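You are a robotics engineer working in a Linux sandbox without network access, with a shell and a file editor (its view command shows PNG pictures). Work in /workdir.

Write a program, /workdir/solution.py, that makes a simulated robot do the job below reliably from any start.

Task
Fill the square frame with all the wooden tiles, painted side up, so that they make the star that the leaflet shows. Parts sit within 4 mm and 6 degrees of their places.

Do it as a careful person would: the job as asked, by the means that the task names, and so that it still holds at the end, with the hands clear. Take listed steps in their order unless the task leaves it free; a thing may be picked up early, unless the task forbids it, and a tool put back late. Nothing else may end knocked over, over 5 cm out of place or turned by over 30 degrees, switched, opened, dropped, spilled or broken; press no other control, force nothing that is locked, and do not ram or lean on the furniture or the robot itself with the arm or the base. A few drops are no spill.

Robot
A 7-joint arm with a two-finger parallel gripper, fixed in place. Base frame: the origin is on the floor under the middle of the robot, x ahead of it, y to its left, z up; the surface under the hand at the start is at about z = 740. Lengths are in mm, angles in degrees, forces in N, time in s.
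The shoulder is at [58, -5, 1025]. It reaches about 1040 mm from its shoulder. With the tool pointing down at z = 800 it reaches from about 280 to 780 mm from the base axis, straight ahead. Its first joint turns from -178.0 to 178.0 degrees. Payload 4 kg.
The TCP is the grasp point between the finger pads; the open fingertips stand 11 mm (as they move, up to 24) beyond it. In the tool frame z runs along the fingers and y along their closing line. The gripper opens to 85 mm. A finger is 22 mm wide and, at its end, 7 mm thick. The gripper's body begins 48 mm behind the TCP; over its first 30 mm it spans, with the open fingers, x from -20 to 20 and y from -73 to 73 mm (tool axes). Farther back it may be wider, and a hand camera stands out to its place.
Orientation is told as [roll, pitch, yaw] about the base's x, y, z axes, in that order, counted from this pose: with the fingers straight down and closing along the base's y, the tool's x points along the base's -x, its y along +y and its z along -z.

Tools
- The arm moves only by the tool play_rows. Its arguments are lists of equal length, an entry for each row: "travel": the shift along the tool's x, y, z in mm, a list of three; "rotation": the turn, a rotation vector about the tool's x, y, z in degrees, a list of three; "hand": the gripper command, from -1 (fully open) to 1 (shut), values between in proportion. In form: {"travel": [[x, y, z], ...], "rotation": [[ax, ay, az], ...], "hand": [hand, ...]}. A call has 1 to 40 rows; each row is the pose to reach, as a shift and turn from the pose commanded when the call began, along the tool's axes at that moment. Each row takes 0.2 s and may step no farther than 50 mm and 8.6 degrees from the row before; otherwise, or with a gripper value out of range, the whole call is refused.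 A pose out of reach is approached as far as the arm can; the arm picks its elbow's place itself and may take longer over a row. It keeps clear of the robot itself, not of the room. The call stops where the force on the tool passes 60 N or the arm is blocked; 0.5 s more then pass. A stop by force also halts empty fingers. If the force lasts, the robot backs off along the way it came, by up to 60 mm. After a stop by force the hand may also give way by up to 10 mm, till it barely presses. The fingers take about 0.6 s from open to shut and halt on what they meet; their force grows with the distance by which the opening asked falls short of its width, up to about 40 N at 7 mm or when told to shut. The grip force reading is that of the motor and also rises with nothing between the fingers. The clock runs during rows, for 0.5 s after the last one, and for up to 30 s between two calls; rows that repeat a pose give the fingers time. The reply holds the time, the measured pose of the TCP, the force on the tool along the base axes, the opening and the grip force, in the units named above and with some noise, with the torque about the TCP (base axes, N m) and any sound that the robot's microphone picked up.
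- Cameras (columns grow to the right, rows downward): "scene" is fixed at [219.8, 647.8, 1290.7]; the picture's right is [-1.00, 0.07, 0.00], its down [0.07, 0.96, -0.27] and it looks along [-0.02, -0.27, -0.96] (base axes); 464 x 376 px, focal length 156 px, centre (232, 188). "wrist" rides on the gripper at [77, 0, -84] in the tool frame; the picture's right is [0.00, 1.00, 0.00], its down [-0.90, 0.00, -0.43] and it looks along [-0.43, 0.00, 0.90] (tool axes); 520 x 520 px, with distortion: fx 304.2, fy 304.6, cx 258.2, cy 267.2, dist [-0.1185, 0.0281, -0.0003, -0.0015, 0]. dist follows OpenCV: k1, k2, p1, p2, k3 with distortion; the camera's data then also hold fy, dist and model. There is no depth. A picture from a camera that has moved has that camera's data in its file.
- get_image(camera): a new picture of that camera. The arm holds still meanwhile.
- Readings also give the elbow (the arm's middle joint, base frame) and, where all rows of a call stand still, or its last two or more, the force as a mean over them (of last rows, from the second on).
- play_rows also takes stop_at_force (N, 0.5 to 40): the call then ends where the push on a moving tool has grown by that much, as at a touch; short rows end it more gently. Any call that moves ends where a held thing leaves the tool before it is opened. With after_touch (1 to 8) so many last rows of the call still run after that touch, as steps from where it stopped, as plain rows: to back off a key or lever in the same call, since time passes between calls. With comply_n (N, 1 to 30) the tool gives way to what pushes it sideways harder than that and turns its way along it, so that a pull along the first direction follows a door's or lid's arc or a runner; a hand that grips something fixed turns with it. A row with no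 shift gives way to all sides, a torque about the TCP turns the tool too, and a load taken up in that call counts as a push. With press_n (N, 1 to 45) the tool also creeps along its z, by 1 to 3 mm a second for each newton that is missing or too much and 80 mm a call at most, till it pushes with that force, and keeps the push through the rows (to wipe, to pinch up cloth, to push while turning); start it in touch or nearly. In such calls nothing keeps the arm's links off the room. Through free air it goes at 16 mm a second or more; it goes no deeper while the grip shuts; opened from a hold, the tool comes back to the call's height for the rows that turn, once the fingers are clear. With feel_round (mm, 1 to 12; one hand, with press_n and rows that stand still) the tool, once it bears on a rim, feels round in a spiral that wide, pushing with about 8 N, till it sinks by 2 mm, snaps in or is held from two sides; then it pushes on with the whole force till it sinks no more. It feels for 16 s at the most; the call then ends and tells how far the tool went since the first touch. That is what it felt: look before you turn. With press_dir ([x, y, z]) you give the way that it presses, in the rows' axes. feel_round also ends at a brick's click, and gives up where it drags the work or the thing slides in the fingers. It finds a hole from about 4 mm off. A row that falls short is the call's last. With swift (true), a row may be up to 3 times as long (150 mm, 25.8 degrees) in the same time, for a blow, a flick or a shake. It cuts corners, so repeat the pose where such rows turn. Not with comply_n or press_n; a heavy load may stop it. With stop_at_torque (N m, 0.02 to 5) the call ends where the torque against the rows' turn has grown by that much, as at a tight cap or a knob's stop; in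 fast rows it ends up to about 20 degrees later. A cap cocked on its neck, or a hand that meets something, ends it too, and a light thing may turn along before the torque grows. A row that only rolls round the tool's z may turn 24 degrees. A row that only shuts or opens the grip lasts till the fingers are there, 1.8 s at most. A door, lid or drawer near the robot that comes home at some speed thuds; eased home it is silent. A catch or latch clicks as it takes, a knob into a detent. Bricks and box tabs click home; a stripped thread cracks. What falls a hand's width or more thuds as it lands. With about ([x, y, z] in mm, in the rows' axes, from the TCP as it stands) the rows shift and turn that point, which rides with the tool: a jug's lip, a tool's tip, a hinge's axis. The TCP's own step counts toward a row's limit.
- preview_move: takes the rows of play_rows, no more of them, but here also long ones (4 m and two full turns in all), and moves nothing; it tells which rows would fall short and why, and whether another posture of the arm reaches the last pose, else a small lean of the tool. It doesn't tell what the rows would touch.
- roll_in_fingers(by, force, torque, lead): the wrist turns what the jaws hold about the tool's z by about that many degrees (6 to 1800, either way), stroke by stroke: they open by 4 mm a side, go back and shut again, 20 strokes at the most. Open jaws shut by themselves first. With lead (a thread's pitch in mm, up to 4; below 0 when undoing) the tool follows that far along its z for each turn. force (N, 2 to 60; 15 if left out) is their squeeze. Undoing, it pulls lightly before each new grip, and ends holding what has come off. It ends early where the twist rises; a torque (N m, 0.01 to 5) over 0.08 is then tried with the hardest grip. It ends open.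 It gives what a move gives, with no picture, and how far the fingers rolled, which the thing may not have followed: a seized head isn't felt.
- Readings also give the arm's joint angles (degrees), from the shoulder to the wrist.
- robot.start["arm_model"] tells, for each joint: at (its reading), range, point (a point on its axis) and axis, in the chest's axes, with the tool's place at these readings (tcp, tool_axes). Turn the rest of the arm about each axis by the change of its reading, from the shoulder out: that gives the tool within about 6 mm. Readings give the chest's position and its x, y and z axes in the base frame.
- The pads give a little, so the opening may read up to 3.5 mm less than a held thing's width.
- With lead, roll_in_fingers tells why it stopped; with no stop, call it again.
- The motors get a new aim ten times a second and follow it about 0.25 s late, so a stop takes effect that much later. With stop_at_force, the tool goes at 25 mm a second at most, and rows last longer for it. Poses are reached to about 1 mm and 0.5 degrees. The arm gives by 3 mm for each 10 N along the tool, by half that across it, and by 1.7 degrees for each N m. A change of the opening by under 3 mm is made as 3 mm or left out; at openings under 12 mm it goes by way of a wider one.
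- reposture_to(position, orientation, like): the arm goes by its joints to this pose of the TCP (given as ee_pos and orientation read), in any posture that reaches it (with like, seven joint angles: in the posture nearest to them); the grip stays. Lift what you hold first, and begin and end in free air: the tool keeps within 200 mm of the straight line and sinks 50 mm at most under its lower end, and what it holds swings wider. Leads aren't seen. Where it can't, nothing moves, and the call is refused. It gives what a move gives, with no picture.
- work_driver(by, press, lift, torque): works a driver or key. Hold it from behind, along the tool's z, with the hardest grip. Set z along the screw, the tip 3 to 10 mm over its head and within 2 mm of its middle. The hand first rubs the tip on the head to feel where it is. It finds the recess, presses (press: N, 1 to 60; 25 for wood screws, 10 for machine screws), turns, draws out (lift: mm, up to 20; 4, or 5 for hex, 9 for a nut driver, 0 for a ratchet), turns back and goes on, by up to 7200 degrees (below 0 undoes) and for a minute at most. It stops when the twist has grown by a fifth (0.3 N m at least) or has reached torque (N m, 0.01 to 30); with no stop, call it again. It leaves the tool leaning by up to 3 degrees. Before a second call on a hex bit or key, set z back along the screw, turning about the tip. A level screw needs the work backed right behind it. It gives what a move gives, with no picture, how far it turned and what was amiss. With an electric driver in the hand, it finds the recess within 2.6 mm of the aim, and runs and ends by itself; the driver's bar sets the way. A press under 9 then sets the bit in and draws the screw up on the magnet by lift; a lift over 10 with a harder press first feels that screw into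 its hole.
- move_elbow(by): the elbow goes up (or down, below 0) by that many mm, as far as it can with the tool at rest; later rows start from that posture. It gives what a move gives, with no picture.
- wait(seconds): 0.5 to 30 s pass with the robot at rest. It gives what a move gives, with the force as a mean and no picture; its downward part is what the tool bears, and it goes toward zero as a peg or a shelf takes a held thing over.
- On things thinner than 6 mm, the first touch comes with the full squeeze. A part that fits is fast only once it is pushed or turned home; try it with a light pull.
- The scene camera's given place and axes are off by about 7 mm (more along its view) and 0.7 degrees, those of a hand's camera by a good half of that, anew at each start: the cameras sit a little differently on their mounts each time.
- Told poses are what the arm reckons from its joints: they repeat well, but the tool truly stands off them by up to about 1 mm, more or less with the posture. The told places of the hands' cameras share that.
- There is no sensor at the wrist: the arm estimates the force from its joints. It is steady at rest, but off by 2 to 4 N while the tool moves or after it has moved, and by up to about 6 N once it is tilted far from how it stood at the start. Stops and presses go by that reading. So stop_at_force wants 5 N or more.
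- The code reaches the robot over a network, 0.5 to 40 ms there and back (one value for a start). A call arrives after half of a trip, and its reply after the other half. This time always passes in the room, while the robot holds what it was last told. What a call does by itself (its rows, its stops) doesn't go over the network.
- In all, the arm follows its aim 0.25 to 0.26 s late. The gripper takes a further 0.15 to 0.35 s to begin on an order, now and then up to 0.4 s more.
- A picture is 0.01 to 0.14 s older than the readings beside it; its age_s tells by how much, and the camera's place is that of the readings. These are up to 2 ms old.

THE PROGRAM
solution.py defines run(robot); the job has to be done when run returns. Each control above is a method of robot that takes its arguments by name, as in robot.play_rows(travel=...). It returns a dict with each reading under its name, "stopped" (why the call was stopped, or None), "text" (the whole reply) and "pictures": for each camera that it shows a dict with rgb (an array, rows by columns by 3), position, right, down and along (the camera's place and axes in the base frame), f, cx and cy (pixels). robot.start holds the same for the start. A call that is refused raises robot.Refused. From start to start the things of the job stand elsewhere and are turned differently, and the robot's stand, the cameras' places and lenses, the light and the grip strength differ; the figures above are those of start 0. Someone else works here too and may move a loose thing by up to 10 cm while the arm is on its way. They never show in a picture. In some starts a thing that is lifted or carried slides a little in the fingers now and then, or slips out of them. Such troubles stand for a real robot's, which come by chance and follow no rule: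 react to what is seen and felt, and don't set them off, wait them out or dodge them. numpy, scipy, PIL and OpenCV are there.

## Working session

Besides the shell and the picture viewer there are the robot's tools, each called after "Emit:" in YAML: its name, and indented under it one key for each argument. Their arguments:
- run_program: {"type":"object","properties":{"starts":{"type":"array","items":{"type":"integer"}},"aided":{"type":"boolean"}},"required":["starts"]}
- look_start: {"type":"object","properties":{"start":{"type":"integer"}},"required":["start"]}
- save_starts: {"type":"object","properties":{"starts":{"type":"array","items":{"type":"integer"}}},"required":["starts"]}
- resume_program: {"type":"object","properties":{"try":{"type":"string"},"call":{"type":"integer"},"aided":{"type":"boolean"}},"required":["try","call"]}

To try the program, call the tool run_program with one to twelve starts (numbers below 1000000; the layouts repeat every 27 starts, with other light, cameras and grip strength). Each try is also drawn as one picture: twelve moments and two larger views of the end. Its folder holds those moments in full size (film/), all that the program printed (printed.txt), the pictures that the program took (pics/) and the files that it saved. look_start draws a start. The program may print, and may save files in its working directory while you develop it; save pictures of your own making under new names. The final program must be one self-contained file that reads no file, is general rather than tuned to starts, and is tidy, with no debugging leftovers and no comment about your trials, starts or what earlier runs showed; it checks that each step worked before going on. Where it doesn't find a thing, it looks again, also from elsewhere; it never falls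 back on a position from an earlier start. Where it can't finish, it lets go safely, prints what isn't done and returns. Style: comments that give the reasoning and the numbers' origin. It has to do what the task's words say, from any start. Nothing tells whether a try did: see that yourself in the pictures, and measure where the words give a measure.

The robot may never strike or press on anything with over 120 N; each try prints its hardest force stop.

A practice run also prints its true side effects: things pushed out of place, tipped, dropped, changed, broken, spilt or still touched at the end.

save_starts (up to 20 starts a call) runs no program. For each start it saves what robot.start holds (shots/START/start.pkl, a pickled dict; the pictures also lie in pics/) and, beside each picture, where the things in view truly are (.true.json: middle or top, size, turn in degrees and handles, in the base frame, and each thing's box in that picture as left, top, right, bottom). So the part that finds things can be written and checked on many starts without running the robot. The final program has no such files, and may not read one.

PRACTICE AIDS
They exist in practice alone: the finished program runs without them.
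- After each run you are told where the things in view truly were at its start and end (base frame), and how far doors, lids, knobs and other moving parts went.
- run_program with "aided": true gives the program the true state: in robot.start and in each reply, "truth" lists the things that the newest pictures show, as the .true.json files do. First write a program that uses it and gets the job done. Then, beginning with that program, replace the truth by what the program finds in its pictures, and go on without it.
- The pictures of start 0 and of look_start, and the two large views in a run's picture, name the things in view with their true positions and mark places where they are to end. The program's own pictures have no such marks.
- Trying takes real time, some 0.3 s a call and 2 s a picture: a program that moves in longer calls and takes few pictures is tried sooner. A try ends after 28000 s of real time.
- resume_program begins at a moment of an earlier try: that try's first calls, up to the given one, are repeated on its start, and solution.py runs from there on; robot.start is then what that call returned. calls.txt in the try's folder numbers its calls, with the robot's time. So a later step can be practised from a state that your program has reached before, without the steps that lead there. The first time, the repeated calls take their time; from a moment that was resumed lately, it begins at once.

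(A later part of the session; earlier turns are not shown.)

```bash
cd /workdir && ls && wc -l src/*.py my/*.py && cat build.sh
```

```text
build.sh
my
pics
runs
shots
solution.py
src
start0
   106 src/10_base.py
    99 src/20_shapes.py
    32 src/25_hand.py
   132 src/30_things.py
   148 src/40_arm.py
   203 src/50_view.py
   139 src/60_find.py
   257 src/65_tiles.py
   229 src/70_plan.py
   370 src/80_job.py
    43 my/cal.py
    33 my/col.py
    20 my/collect.py
    32 my/data.py
    30 my/exp.py
    19 my/h.py
    30 my/harness.py
    14 my/leaf.py
    17 my/m.py
    12 my/mont.py
    33 my/pad.py
     5 my/show.py
    11 my/stat.py
    10 my/t1.py
     9 my/t2.py
    11 my/t3.py
    16 my/t4.py
    23 my/t5.py
    10 my/t6.py
     9 my/t7.py
    15 my/t8.py
     9 my/tile.py
     5 my/v.py
    17 my/w.py
  2148 total
#!/bin/bash
cd /workdir
cat src/*.py > solution.py
[ "$1" = final ] || cat my/harness.py >> solution.py
python3 -m pyflakes solution.py 2>/dev/null; python3 -c "import ast;ast.parse(open('/workdir/solution.py').read())"; wc -l solution.py
```

```bash
cd /workdir && cat src/10_base.py src/20_shapes.py src/25_hand.py src/30_things.py
```

```text
import functools
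import itertools

import cv2
import numpy as np
from scipy.spatial.transform import Rotation

UP = np.array([0.0, 0.0, 1.0])
TOOL_DOWN = np.diag([-1.0, 1.0, -1.0])   # tool axes at orientation [0, 0, 0]


class Trouble(Exception):
    """A step did not work; the caller looks again and tries anew."""


def note(*words):
    """Progress line for whoever watches the job."""
    print(*words)


# ---------------------------------------------------------------- geometry

def unit(v):
    return v / np.linalg.norm(v, axis=-1, keepdims=True)


def turn(vector):
    """Rotation matrix of a rotation vector in degrees."""
    return cv2.Rodrigues(np.radians(np.asarray(vector, float)))[0]


def turn_vector(matrix):
    return Rotation.from_matrix(matrix).as_rotvec(degrees=True)


def spin(angle):
    return turn(UP * angle)


def heading(v):
    return np.degrees(np.arctan2(v[1], v[0]))


def along(angle):
    return np.array([np.cos(np.radians(angle)), np.sin(np.radians(angle)), 0.0])


def wrap(angle, period=360.0):
    return (angle + period / 2) % period - period / 2


def angle_between(a, b):
    return np.degrees(np.arccos(np.clip(np.dot(a, b), -1.0, 1.0)))


def shortest_turn(a, b):
    """The least rotation that takes unit vector a to unit vector b."""
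    axis = np.cross(a, b)
    if np.linalg.norm(axis) < 1e-9:
        axis = np.cross(a, [0.6, 0.0, 0.8])
    return turn(unit(axis) * angle_between(a, b))


class Pose:
    """A rigid placement: axes R (columns) and origin p."""

    def __init__(self, R=None, p=(0.0, 0.0, 0.0)):
        self.R = np.eye(3) if R is None else R
        self.p = np.array(p, float)

    def __matmul__(self, other):
        return Pose(self.R @ other.R, self.R @ other.p + self.p)

    def __call__(self, points):
        return np.asarray(points, float) @ self.R.T + self.p

    def inverse(self):
        return Pose(self.R.T, -self.R.T @ self.p)

    def local(self, points):
        return (np.asarray(points, float) - self.p) @ self.R

    def shifted(self, shift):
        return Pose(self.R, self.p + shift)

    def raised(self, height):
        return self.shifted(UP * height)

    def at_height(self, z):
        return self.raised(z - self.p[2])

    def nudged(self, step):
        """Shifted by step[:3] and turned about its origin by step[3:] (outer axes)."""
        return Pose(turn(step[3:]) @ self.R, self.p + step[:3])

    def step_to(self, other):
        return np.r_[other.p - self.p, turn_vector(other.R @ self.R.T)]

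    @property
    def yaw(self):
        return heading(self.R[:, 0])


def stack(poses):
    """Poses as arrays of axes and of origins."""
    return np.array([pose.R for pose in poses]).reshape(-1, 3, 3), np.array([pose.p for pose in poses]).reshape(-1, 3)


# ------------------------------------------------------------------ shapes

class Prism:
    """A convex outline (counter-clockwise) drawn out along z, about its middle."""

    def __init__(self, outline, height):
        self.outline = np.array(outline, float)
        self.height = height
        n = len(self.outline)
        self.corners = np.vstack([np.c_[self.outline, np.full(n, z)] for z in (height / 2, -height / 2)])
        sides = np.roll(self.outline, -1, 0) - self.outline
        # Faces: top, bottom, then the sides; each runs counter-clockwise seen from outside.
        self.normals = np.vstack([UP, -UP, unit(np.c_[sides[:, 1], -sides[:, 0], np.zeros(n)])])
        self.faces = [list(range(n)), list(range(2 * n - 1, n - 1, -1))]
        self.faces += [[i, n + i, n + (i + 1) % n, (i + 1) % n] for i in range(n)]
        self.offsets = np.array([self.corners[f[0]] @ m for f, m in zip(self.faces, self.normals)])
        owner = {(a, b): k for k, f in enumerate(self.faces) for a, b in zip(f, f[1:] + f[:1])}
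        self.edges = [(a, b, k, owner[b, a]) for (a, b), k in owner.items()]
        self.radius = np.linalg.norm(self.corners, axis=1).max()
        self.ways = np.unique(np.vstack([UP, [along(heading(side).round(3) % 180.0) for side in sides]]), axis=0)
        self.wires = np.vstack([np.linspace(self.corners[a], self.corners[b], 12) for a, b, _, _ in self.edges if a < b])

    def distance(self, points):
        """Distance of local points outside the nearest face plane (below 0 inside)."""
        return (points @ self.normals.T - self.offsets).max(axis=-1)

    def outline_distance(self, points):
        """The same, seen along z."""
        return (points @ self.normals[2:].T - self.offsets[2:]).max(axis=-1)

    def blocks(self, eye, points, grow=0.0):
        """Which sight lines from eye to the local points pass through the prism."""
        slope = (points - eye) @ self.normals.T
        cut = (self.offsets + grow - self.normals @ eye) / np.where(np.abs(slope) < 1e-9, 1e-9, slope)
        enter = np.where(slope < 0, cut, 0.0).max(axis=1)
        leave = np.where(slope >= 0, cut, 1.0).min(axis=1)
        return enter < np.minimum(leave, 1.0)


def box(x, y, z):
    return Prism(np.array([(1, -1), (1, 1), (-1, 1), (-1, -1)]) * [x / 2, y / 2], z)


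def hull(points):
    """The convex outline of points in the plane, counter-clockwise, true to 4 mm."""
    outline = cv2.convexHull(np.float32(points[:, :2]), clockwise=False)
    return cv2.approxPolyDP(outline, 4.0, True)[:, 0]


class Body:
    """A prism somewhere in the room."""

    def __init__(self, shape, pose):
        self.shape, self.pose = shape, pose

    @property
    def corners(self):
        return self.pose(self.shape.corners)

    def distance(self, points):
        return self.shape.distance(self.pose.local(points))

    def blocks(self, eye, points, grow=0.0):
        return self.shape.blocks(self.pose.local(eye), self.pose.local(points), grow)

    def gaps(self, shape, R, p):
        """How far another prism stands off this body at each of many poses, or a
        little less: the widest gap along any axis that can separate two convex solids."""
        R, p = self.pose.R.T @ R, self.pose.local(p)
        back = R.transpose(0, 2, 1)
        crossed = np.cross((shape.ways @ back)[:, :, None], self.shape.ways).reshape(len(p), -1, 3)
        size = np.linalg.norm(crossed, axis=2, keepdims=True)
        axes = np.concatenate([np.where(size > 1e-3, crossed / np.maximum(size, 1e-3), UP), shape.normals @ back,
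                               np.tile(self.shape.normals, (len(p), 1, 1))], axis=1)
        own, other = axes @ self.shape.corners.T, axes @ (R @ shape.corners.T + p[..., None])
        return np.maximum(own.min(axis=2) - other.max(axis=2), other.min(axis=2) - own.max(axis=2)).max(axis=1)

    def segments(self, view):
        """The edges that face the camera, as (start, end, direction into their face)."""
        shape, corners = self.shape, self.corners
        eye = self.pose.local(view.camera.p)
        facing = (shape.normals @ eye - shape.offsets) / np.linalg.norm(eye)
        # A face that shows as a sliver of a few pixels has edges that can't be told apart.
        breadth = facing * shape.height * view.focal[0] / np.linalg.norm(eye)
        sliver = (breadth > 0.5) & (breadth < 3.0)
        found = []
        for a, b, face, other in shape.edges:
            if facing[face] > max(facing[other], 0.0) and not sliver[face] and not sliver[other]:
                inward = np.cross(self.pose.R @ shape.normals[face], unit(corners[b] - corners[a]))
                found.append((corners[a], corners[b], inward))
        return found


def block(x, y, z):
    """A box from its spans along the three axes."""
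    low, high = np.sort([x, y, z], axis=1).T
    return Body(box(*(high - low)), Pose(p=(low + high) / 2))


# -------------------------------------------------------------------- hand

PARTS_IN_VIEW = 10   # the first so many of hand_parts can show in a wrist picture
# Each part's margin: the farther from the fingertips, the less well it is known.
HAND_MARGINS = [0.0] * 2 + [0.5, 1.0, 2.0] * 2 + [3.0, 3.0, 5.0, 5.0, 5.0, 8.0]


def finger_tip(width):
    """How far the fingertips stand beyond the TCP: 11 mm open, 24 mm shut. They
    swing on 57 mm links that stand upright at an opening of 11 mm."""
    return 24.0 - 57.2 + np.sqrt(57.2 ** 2 - (width / 2 - 5.5) ** 2)


@functools.lru_cache(maxsize=None)
def hand_parts(width):
    """Boxes round the hand in the tool's axes, from the robot's description and its
    pictures: pads, finger links, body, camera, the wrist's modules and the wrist."""
    half, tip = width / 2, finger_tip(width)
    parts = [block((-11, 11), (s * half, s * (half + 7.5)), (tip - 38, tip)) for s in (1, -1)]
    for s in (1, -1):
        parts.append(block((-12, 12), (s * (half + 3), s * (half + 15)), (tip - 45, tip - 20)))
        parts.append(block((-15, 15), (s * (half + 1), s * (half + 31)), (tip - 65, tip - 38)))
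        parts.append(block((-20, 20), (s * 10, s * min(half + 44, 73)), (-50, tip - 48)))
    parts.append(block((-20, 20), (-73, 73), (-85, -48)))
    parts.append(block((-32, 32), (-42, 42), (-100, -55)))
    parts.append(block((-54, 46), (-40, 40), (-145, -92)))
    parts.append(block((68, 100), (-17, 17), (-116, -83)))
    parts.append(block((38, 76), (-48, 48), (-160, -125)))
    parts.append(block((-46, 46), (-46, 46), (-350, -140)))
    return parts


# --------------------------------------------------------- things of the job
# Sizes are those of the kit. Where the things stand is found in the pictures.

TABLE = 740.0
SIDE = 46.0                               # every tile is built on this edge
LEG = SIDE / np.sqrt(2.0)                 # width of a diamond, height of a triangle
LONG, SHORT = SIDE * along(22.5)[:2]      # half diagonals of a diamond
FLOOR, RIM = 7.5, 8.0                     # frame: floor over the table, rim over the floor
INNER, OUTER = 81.0, 102.0                # frame: half widths
BOARD = box(280.0, 220.0, 16.0)           # the two boards that the tiles start on
LEAFLET = Prism([(-120.0, 0.0), (120.0, 0.0), (0.0, 266.0)], 420.0)   # a folded stand


class Kind:
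    """A sort of tile. Its origin is its centre of mass and its z the painted side.
    grips: (middle, closing direction, width, demerit); demerit 0 is fit for laying."""

    def __init__(self, name, outline, height, period, grips):
        self.name, self.shape, self.height, self.period = name, Prism(outline, height), height, period
        self.grips = [(np.array([x, y, 0.0]), along(angle), width, demerit) for x, y, angle, width, demerit in grips]
        self.grips.append((np.zeros(3), UP, height, 1.0))


DIAMOND = [(LONG, 0), (0, SHORT), (-LONG, 0), (0, -SHORT)]
DIAMOND_GRIPS = [(0, 0, 67.5, LEG, 0), (0, 0, -67.5, LEG, 0)]
SQUARE = Kind("green square", box(SIDE, SIDE, 1).outline, 16.0, 90, [(0, 0, 0, SIDE, 0), (0, 0, 90, SIDE, 0)])
# A triangle is best held between its long side and its apex. Along a short side,
# or from tip to tip, it holds by friction only, which does for fetching it.
TRIANGLE = Kind("white triangle", [(2 * LEG / 3, 0), (-LEG / 3, LEG), (-LEG / 3, -LEG)], 16.0, 360,
                [(LEG / 6, 0, 0, LEG, 0), (LEG / 6 - 2, LEG / 2 - 2, -45, SIDE, 2.0),
                 (LEG / 6 - 2, 2 - LEG / 2, 45, SIDE, 2.0), (2 - LEG / 3, 0, 90, 2 * LEG, 3.0)])
YELLOW = Kind("yellow diamond", DIAMOND, 21.0, 180, DIAMOND_GRIPS)
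RED = Kind("red diamond", DIAMOND, 27.0, 180, DIAMOND_GRIPS)
KINDS = (SQUARE, TRIANGLE, YELLOW, RED)   # in the order of the leaflet's steps


class Tile(Body):
    def __init__(self, kind, pose):
        super().__init__(kind.shape, pose)
        self.kind = kind
        self.examined = False   # from close by and from several sides

    @property
    def tilt(self):
        return angle_between(self.pose.R[:, 2], UP)


class Frame:
    """The square frame; its origin is the middle of its floor."""

    PARTS = [block((-OUTER, OUTER), (-OUTER, OUTER), (-FLOOR, 0))] + [
        block(*[(s * INNER, s * OUTER), (-OUTER, OUTER)][::order], (0, RIM)) for s in (1, -1) for order in (1, -1)]

    def __init__(self, pose):
        self.pose = pose

    @property
    def bodies(self):
        return [Body(part.shape, self.pose @ part.pose) for part in self.PARTS]

    def segments(self, view):
        """The rim's top edges, which show 2 mm below its top; the lower ones lie in shadow."""
        found, top = [], UP * (RIM - 2.0)
        for k in range(4):
            u, v = along(90.0 * k), along(90.0 * k + 90.0)
            for half, inward in ((OUTER, -u), (INNER, u)):
                found.append((*self.pose([(u - v) * half + top, (u + v) * half + top]), self.pose.R @ inward))
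        return found


def star():
    """The 16 places in the frame's axes, as the leaflet shows them: (kind, pose, outward).
    Squares fill the corners and triangles the middles of the walls; seen from above,
    each triangle has a red diamond to its counter-clockwise side and a yellow one to the other.
    The frame is 5 mm wider than the star; outward shares that out among the joints."""
    wall = SIDE + LEG
    for kind, angle, radius, yaw, outward in (
            (SQUARE, 45.0, SIDE + LEG, 0.0, 2.4), (TRIANGLE, 0.0, wall - LEG / 3, 180.0, 1.8),
            (YELLOW, -22.5, LONG, -22.5, 1.6), (RED, 22.5, LONG, 22.5, 1.2)):
        for quarter in (0.0, 90.0, 180.0, 270.0):
            way = along(angle + quarter)
            yield kind, Pose(spin(yaw + quarter), way * radius + UP * kind.height / 2), way * outward


class Room:
    """All that is known to stand on the table."""

    def __init__(self, frame):
        self.frame, self.table, self.leaflet, self.boards, self.tiles = frame, None, None, [], []
        self.bounds = None   # the hand keeps within these

    @property
    def bases(self):
        return self.boards + self.frame.bodies

    @property
    def bodies(self):
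        return self.bases + self.tiles + ([self.leaflet] if self.leaflet else [])

    @property
    def framed(self):
        """The tiles that lie in the frame."""
        return [tile for tile in self.tiles if np.abs(self.frame.pose.local(tile.pose.p)[:2]).max() < INNER]

    def near(self, point, reach):
        return [body for body in self.bodies if body.distance(point) < reach]

    def levels(self, point, reach):
        """The heights of the table and of the boards and frame within reach of a point."""
        return np.array([TABLE] + [body.corners[0, 2] for body in self.bases
                                   if body.distance(np.r_[point[:2], body.pose.p[2]]) < reach])

    def clearance(self, R, p, width, held=None, ignore=None, enough=12.0):
        """At many tool poses, the room that the hand and a held tile have to spare."""
        least = np.full(len(p), enough)
        bodies = [(body, body.corners[:, 2].max(), 8.0 * (body is self.leaflet)) for body in self.bodies if body is not ignore]
        for part, margin in zip(hand_parts(round(width)) + [held] * bool(held), HAND_MARGINS + [0.0]):
            part_R, part_p = R @ part.pose.R, p + R @ part.pose.p
            corners = part.shape.corners @ part_R.transpose(0, 2, 1) + part_p[:, None]
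            low = corners[..., 2].min(axis=1)
            least = np.minimum(least, low - TABLE - margin)
            if self.bounds:
                least = np.minimum(least, -self.bounds.distance(corners).max(axis=1) - margin)
            for body, top, extra in bodies:
                rough = np.maximum(body.distance(part_p) - part.shape.radius, low - top)
                close = np.flatnonzero((rough - margin - extra < least) & (least > -3.0))
                if len(close):
                    gaps = body.gaps(part.shape, part_R[close], part_p[close])
                    least[close] = np.minimum(least[close], gaps - margin - extra)
        return least
```

```bash
cd /workdir && cat src/40_arm.py src/50_view.py
```

```text
# --------------------------------------------------------------------- arm

class Arm:
    """Absolute moves on top of play_rows, which only knows relative rows."""

    REACH = 718.0        # shoulder to wrist: 735 stretched, less a margin for a bent elbow
    HAND = 309.5         # wrist centre to TCP, from the arm model
    ROLL_LIMIT = 168.0   # the last joint ends at 175

    def __init__(self, robot):
        self.robot = robot
        model = robot.start["arm_model"]
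        chest = Pose(np.array(robot.start["chest axes"]).T, robot.start["chest position"])
        self.rest = np.array(model["at"])
        self.points = chest(model["point"])
        self.axes = unit(np.array(model["axis"]) @ chest.R.T)
        self.limits = np.array(model["range"])
        self.shoulder = np.r_[self.points[0, :2], self.points[1, 2]]
        self.read(robot.start)
        self.rest_pose = self.aim = self.pose
        self.opening = 85.0

    def read(self, reply):
        self.reply = reply
        turned = Rotation.from_euler("xyz", reply["orientation"], degrees=True).as_matrix()
        self.pose = Pose(turned @ TOOL_DOWN, reply["ee_pos"])
        self.joints = np.array(reply["joint angles"])
        self.width = reply["grip_width"]
        self.force = np.array(reply["contact_force"])

    def azimuth(self, p):
        return heading((p - self.shoulder).T)

    def spare_reach(self, R, p):
        """How much farther from the shoulder the wrist centre could be, at one tool pose or many."""
        return self.REACH - np.linalg.norm(p - self.HAND * R[..., 2] - self.shoulder, axis=-1)

    def awkward(self, R, p):
        """0 where the last joint is well inside its range, rising to 1 at its ends,
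        which it meets when the camera points toward the robot."""
        side = heading(-R[..., 0].T) - self.azimuth(p)
        return np.clip(1.0 - np.abs(wrap(side - 15.0)) / 70.0, 0.0, 1.0)

    def forward(self, joints):
        """Tool pose and Jacobian (mm and degrees, per degree) at these joint angles."""
        chain, points, axes = Pose(), [], []
        for point, axis, angle in zip(self.points, self.axes, joints - self.rest):
            points.append(chain(point))
            axes.append(chain.R @ axis)
            R = turn(axis * angle)
            chain = chain @ Pose(R, point - R @ point)
        pose = chain @ self.rest_pose
        axes = np.array(axes)
        return pose, np.hstack([np.radians(np.cross(axes, pose.p - points)), axes]).T

    def excess(self, joints):
        """By how many degrees a joint is too near its end."""
        return np.maximum(self.limits[:, 0] - joints, joints - self.limits[:, 1]).max() + 175.0 - self.ROLL_LIMIT

    def follow(self, joints, poses):
        """Joint angles after following the poses with least motion, as the robot
        does, and their worst excess on the way."""
        weight, excess = np.array([0.2, 0.2, 0.2, 1.0, 1.0, 1.0]), -np.inf
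        for goal in poses:
            for _ in range(2):
                pose, J = self.forward(joints)
                J = J * weight[:, None]
                error = pose.step_to(goal) * weight
                joints = joints + J.T @ np.linalg.solve(J @ J.T + 1e-3 * np.eye(6), error)
            excess = max(excess, self.excess(joints))
        return joints, excess

    @staticmethod
    def line(start, goal, laps=0, step=40.0, sweep=8.0):
        """Poses on the straight way to goal. The tool's z swings over directly,
        while the roll about it takes the short way plus so many full turns."""
        swing = shortest_turn(start.R[:, 2], goal.R[:, 2])
        roll = heading(((swing @ start.R).T @ goal.R)[:, 0]) + 360.0 * laps
        swing = turn_vector(swing)
        count = max(np.linalg.norm(goal.p - start.p) / step,
                    np.hypot(np.linalg.norm(swing), roll) / sweep, 1.0)
        parts = np.linspace(0.0, 1.0, int(np.ceil(count)) + 1)[1:]
        return [Pose(turn(swing * a) @ start.R @ spin(roll * a), start.p + (goal.p - start.p) * a)
                for a in parts]

    def legs(self, start, joints, stops):
        """The straight legs (from, to, laps) through the stops, each rolling the way
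        that keeps the last joint in range, and the joints at the end. None if there is none."""
        legs = []
        for goal in stops:
            end, excess = self.follow(joints, self.line(start, goal, 0, 80.0, 20.0))
            laps = int(np.sign(end[6])) if abs(end[6]) > self.ROLL_LIMIT else 0
            if laps:
                end, excess = self.follow(joints, self.line(start, goal, laps, 80.0, 20.0))
            if excess > max(self.excess(joints), 0.0) + 0.5 or self.spare_reach(goal.R, goal.p) < -3.0:
                return None, joints
            legs.append((start, goal, laps))
            start, joints = goal, end
        return legs, joints

    def play(self, poses, **options):
        """Run through the poses; False if the arm was stopped or fell short."""
        while poses:
            # A call has 40 rows at most; 20 rows of 8 degrees also stay below half a turn.
            far = any(np.trace(self.aim.R.T @ q.R) < -0.9 for q in poses[:40])
            count = 20 if far else 40
            part, poses = poses[:count], poses[count:]
            rows = [self.aim.inverse() @ q for q in part]
            self.read(self.robot.play_rows(
                travel=[row.p.tolist() for row in rows],
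                rotation=[turn_vector(row.R).tolist() for row in rows],
                hand=[1.0 - self.opening / 42.5] * len(rows), **options))
            if self.reply["stopped"] or "out of reach" in self.reply["text"]:
                self.aim = self.pose     # the robot then counts from where it got to
                return False
            self.aim = Pose(Rotation.from_matrix(part[-1].R).as_matrix(), part[-1].p)
        return True

    def travel(self, legs):
        """Move along legs in free air, or raise Trouble. A repeated row keeps each corner sharp."""
        poses = [pose for start, goal, laps in legs for pose in self.line(start, goal, laps) + [goal]]
        if not self.play(poses):
            raise Trouble("the arm did not get there: %s" % (self.reply["stopped"] or "out of reach"))
        # The joints stick by some 0.5 mm at random; only a lasting error is a drift of the aim.
        self.aim = self.aim.nudged(0.3 * self.aim.step_to(self.pose))

    def creep(self, *stops, step=5.0, force=8.0):
        """Move slowly through the stops; False if the hand meets something on the way."""
        poses = [pose for start, goal in zip((self.aim,) + stops, stops) for pose in self.line(start, goal, 0, step, step)]
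        return self.play(poses + poses[-1:], stop_at_force=force)

    def set_opening(self, opening):
        if opening != self.opening:
            self.opening = opening
            self.play([self.aim])

    def view_pose(self, target, height, side, back=0.0):
        """Tool over the target, with the camera turned by side from pointing at the robot
        and drawn back by back; it leans in from the robot's side where it would not reach upright."""
        azimuth = self.azimuth(target)
        for lean in range(0, 50, 2):
            R = turn(along(azimuth - 90.0) * lean) @ spin(azimuth + side) @ TOOL_DOWN
            pose = Pose(R, target + R @ [back, 0.0, -height])
            if self.spare_reach(pose.R, pose.p) > 15.0:
                break
        return pose


# ---------------------------------------------------------------- pictures

class Camera:
    """What is learnt about a camera during the job. It is shared by that
    camera's pictures, so that older ones gain from a later calibration."""

    def __init__(self):
        self.fix = Pose()          # from the told place of the camera to the true one
        self.table = np.zeros(3)   # how the table looks to it, as View.logs


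class View:
    """A picture with the camera's place and, for the wrist camera, the hand's state."""

    def __init__(self, picture, known, tool=None, width=0.0):
        self.rgb = picture["rgb"]
        self.size = np.array(self.rgb.shape[1::-1])
        self.focal = np.array([picture["f"], picture.get("fy", picture["f"])])
        self.centre = np.array([picture["cx"], picture["cy"]])
        self.dist = np.array(picture.get("dist", np.zeros(5)), float)
        axes = np.array([picture["right"], picture["down"], picture["along"]]).T
        self.told = Pose(Rotation.from_matrix(axes).as_matrix(), picture["position"])
        self.known, self.tool = known, tool
        self.held = []        # the tile in the hand, if any
        self.colours = None   # see colour_maps
        self.fingers = [Body(part.shape, tool @ part.pose) for part in hand_parts(width)[:PARTS_IN_VIEW]] if tool else []
        # Wood grain and shadows are mostly lightness, so lightness counts half.
        self.lab = cv2.cvtColor(self.rgb.astype(np.float32) / 255, cv2.COLOR_RGB2Lab) * np.float32([0.5, 1, 1])
        # In logarithms, shade is the same shift in all channels and a colour cast a fixed one.
        self.logs = np.log(cv2.GaussianBlur(self.rgb.astype(np.float32), (0, 0), 0.8) + 4.0)

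    @property
    def camera(self):
        return self.told @ self.known.fix

    def project(self, points):
        """Pixels of points; those behind or far beside the camera land off the picture."""
        local = self.camera.local(points)
        xy = local[..., :2] / np.maximum(local[..., 2:], 1e-3)
        x, y = xy[..., 0], xy[..., 1]
        k1, k2, p1, p2, k3 = self.dist
        r2 = np.minimum(x * x + y * y, 2.5)
        gain = 1 + r2 * (k1 + r2 * (k2 + r2 * k3))
        skew = np.stack([2 * p1 * x * y + p2 * (r2 + 2 * x * x), p1 * (r2 + 2 * y * y) + 2 * p2 * x * y], -1)
        return np.clip((xy * gain[..., None] + skew * (r2 < 2.5)[..., None]) * self.focal + self.centre, -2e4, 2e4)

    def on_level(self, pixels, z):
        """Where the sight lines through the pixels meet the height z."""
        matrix = np.array([[self.focal[0], 0, self.centre[0]], [0, self.focal[1], self.centre[1]], [0, 0, 1]])
        xy = cv2.undistortPointsIter(np.array(pixels, float).reshape(-1, 1, 2), matrix, self.dist, None, None,
                                     (cv2.TERM_CRITERIA_COUNT, 12, 0))[:, 0]
        rays, eye = unit(np.c_[xy, np.ones(len(xy))]) @ self.camera.R.T, self.camera.p
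        return eye + rays * ((z - eye[2]) / np.minimum(rays[:, 2:], -0.05))

    def inside(self, pixels, border=2.0):
        return ((pixels >= border) & (pixels <= self.size - 1 - border)).all(axis=-1)

    @staticmethod
    def sample(image, pixels):
        grid = np.float32(pixels).reshape(len(pixels), -1, 2)
        values = cv2.remap(image, grid, None, cv2.INTER_LINEAR, borderMode=cv2.BORDER_REPLICATE)
        return values.reshape(pixels.shape[:-1] + image.shape[2:])

    def hidden(self, points, bodies=()):
        """Which points are off the picture, or behind the fingers or the bodies."""
        out, eye = ~self.inside(self.project(points)), self.camera.p
        for body in bodies:
            out |= body.blocks(eye, points, 0.3)
        for finger in self.fingers:
            out |= finger.blocks(eye, points, 1.0)
        return out

    def cover(self, bodies, grow=0):
        """Mask of the pixels that the bodies take up, widened by grow pixels."""
        mask = np.zeros(self.rgb.shape[:2], np.uint8)
        for body in bodies:
            points = body.pose(body.shape.wires)
            points = points[self.camera.local(points)[:, 2] > 5.0]
            if len(points) > 2:
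                cv2.fillConvexPoly(mask, cv2.convexHull(np.int32(self.project(points) * 4 + 0.5)), 1, cv2.LINE_8, 2)
        return cv2.dilate(mask, np.ones((2 * grow + 1,) * 2, np.uint8)) > 0

    def tones(self):
        """Redness, blueness and lightness of each pixel, counted from the table's."""
        red, green, blue = np.moveaxis(self.logs - np.float32(self.known.table), -1, 0)
        return red - green, blue - green, green


class Edges:
    """Sample points on edges, each with the way along its edge and into its face."""

    def __init__(self, segments, view, others=()):
        rows = [np.zeros((0, 9))]
        for start, end, inward in segments:
            length = np.linalg.norm(end - start)
            count = int(np.clip(length / 2.5, 4, 45))
            # Corners are left out: there the search would meet the next edge.
            points = start + unit(end - start) * np.linspace(2.5, length - 2.5, count)[:, None]
            rows.append(np.c_[points, np.tile(np.r_[unit(end - start), inward], (count, 1))])
        rows = np.vstack(rows)
        self.view = view
        self.points, self.ways, self.inward = np.split(rows[~view.hidden(rows[:, :3], others)], 3, axis=1)

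    def measure(self, reach):
        """Search reach pixels to both sides of each sample for the step away from
        its face's colour. Gives the step's offset (pixels, outward), a weight from
        its contrast, and how the sample's own offset changes as it moves in the room."""
        view, points = self.view, self.points
        if not len(points):
            return np.zeros(0), np.zeros(0), np.zeros((0, 3))
        pixels, *beside = view.project(points + np.vstack([np.zeros(3), 0.1 * np.eye(3)])[:, None])
        slopes = np.stack(beside - pixels, -1) / 0.1
        way = unit(np.einsum("nij,nj->ni", slopes, self.ways))
        out = way[:, ::-1] * [1, -1]
        out *= -np.sign(np.einsum("ni,nij,nj->n", out, slopes, self.inward))[:, None]
        steps = np.arange(-reach - 2.0, reach + 2.01, 0.5)
        line = pixels[:, None] + steps[:, None] * out[:, None]
        profile = np.mean([view.sample(view.lab, line + k * way[:, None]) for k in (-2, -1, 0, 1, 2)], axis=0)
        change = profile[:, 2:] - profile[:, :-2]
        rise = np.linalg.norm(change, axis=2)
        if reach <= 4:
            # Near the answer the face's own colour is known: a step back toward it is another edge.
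            away = profile[:, 2:] - profile[:, :3].mean(axis=1, keepdims=True)
            rise = np.where(np.einsum("nsc,nsc->ns", change, away) > 0, rise, 0.0)
        steps = steps[1:-1]
        peak = (rise[:, 1:-1] >= rise[:, :-2]) & (rise[:, 1:-1] > rise[:, 2:])
        merit = np.sqrt(rise[:, 1:-1]) * peak * np.exp(-(steps[1:-1] / (reach + 1.0)) ** 2)
        best, n = merit.argmax(axis=1) + 1, np.arange(len(points))
        before, top, after = (rise[n, best + k] for k in (-1, 0, 1))
        offset = steps[best] + 0.25 * (before - after) / np.minimum(before - 2 * top + after, -1e-6)
        weight = np.clip((top - 1.0) / 4.0, 0.0, 1.0) * (merit.max(axis=1) > 0)
        weight *= view.inside(line[:, 0]) & view.inside(line[:, -1])
        return np.where(weight > 0, offset, 0.0), weight, np.einsum("ni,nij->nj", out, slopes)


def twist_rows(points, slopes, centre):
    """How the offsets change as a body shifts (mm) and turns about centre (degrees)."""
    return np.c_[slopes, np.radians(np.cross(points - centre, slopes))]


def robust_solve(rows, offsets, weights, reach, give, pull):
    """Least squares that lets go of outliers. give is how far each unknown may be
    expected to stray from pull; edges are good to 0.7 pixels. Also tells which
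    share of the samples lies on an edge afterwards."""
    step, scale = np.zeros(rows.shape[1]), max(reach / 4.0, 0.5)
    stiff = 1.0 / np.asarray(give, float) ** 2
    for widen in (3.0, 2.0, 1.0, 1.0):
        w = weights / (1 + ((offsets - rows @ step) / (scale * widen)) ** 2) ** 2 / 0.7 ** 2
        step = np.linalg.solve(rows.T @ (rows * w[:, None]) + np.diag(stiff), rows.T @ (w * offsets) + stiff * pull)
    return step, np.sum((np.abs(offsets - rows @ step) < 1.0) & (weights > 0.1)) / (len(rows) + 5.0)


# How far a fit may move a thing: mm along and degrees about x, y and z.
FLAT = np.array([10.0, 10.0, 1e-3, 1e-3, 1e-3, 10.0])
FREE = np.array([10.0, 10.0, 10.0, 10.0, 10.0, 10.0])


def fit(things, views, give, others=(), reaches=(6, 4, 3, 2, 2), axes=np.eye(3)):
    """Move the things, as one, onto their edges in the views. give counts along the
    given axes. Returns the share of their visible edges that the pictures bear out."""
    basis, total = np.kron(np.eye(2), axes), np.zeros(6)
    for reach in reaches:
        centre, samples = things[0].pose.p, []
        for view in views:
            for thing in things:
                edges = Edges(thing.segments(view), view, [body for body in others if body is not thing])
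                offsets, weights, slopes = edges.measure(reach)
                samples.append(np.c_[twist_rows(edges.points, slopes, centre) @ basis, offsets, weights])
        samples = np.vstack(samples)
        step, share = robust_solve(samples[:, :6], samples[:, 6], samples[:, 7], reach, give, -total)
        total += step
        motion = things[0].pose.nudged(basis @ step) @ things[0].pose.inverse()
        for thing in things:
            thing.pose = motion @ thing.pose
    return share


def calibrate(frame, views):
    """Find the wrist camera's true place on the hand, and the frame's place, from
    views of the frame from all round. Each view may be off a little by itself, as
    the arm's reckoning depends on its posture. Returns the share of edges borne out."""
    known, count = views[0].known, len(views)
    give = np.r_[[4.0] * 3, [1.0] * 3, 20.0, 20.0, 10.0, np.tile([0.08] * 3 + [0.008] * 3, count)]
    total = np.zeros(len(give))
    for reach in (14, 14, 8, 4, 3, 2, 2):
        samples = []
        for i, view in enumerate(views):
            edges = Edges(frame.segments(view), view)
            offsets, weights, slopes = edges.measure(reach)
            camera = -twist_rows(edges.points, slopes, view.camera.p)
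            samples.append(np.c_[camera @ np.kron(np.eye(2), view.told.R),
                                 twist_rows(edges.points, slopes, frame.pose.p)[:, [0, 1, 5]],
                                 np.kron(np.eye(count)[i], camera), offsets, weights])
        samples = np.vstack(samples)
        step, share = robust_solve(samples[:, :-2], samples[:, -2], samples[:, -1], reach, give, -total)
        total += step
        known.fix = known.fix.nudged(step[:6])
        frame.pose = frame.pose.nudged(np.r_[step[6:8], 0, 0, 0, step[8]])
        for view, own in zip(views, step[9:].reshape(-1, 6)):
            view.told = view.told.nudged(own)
    return share
```

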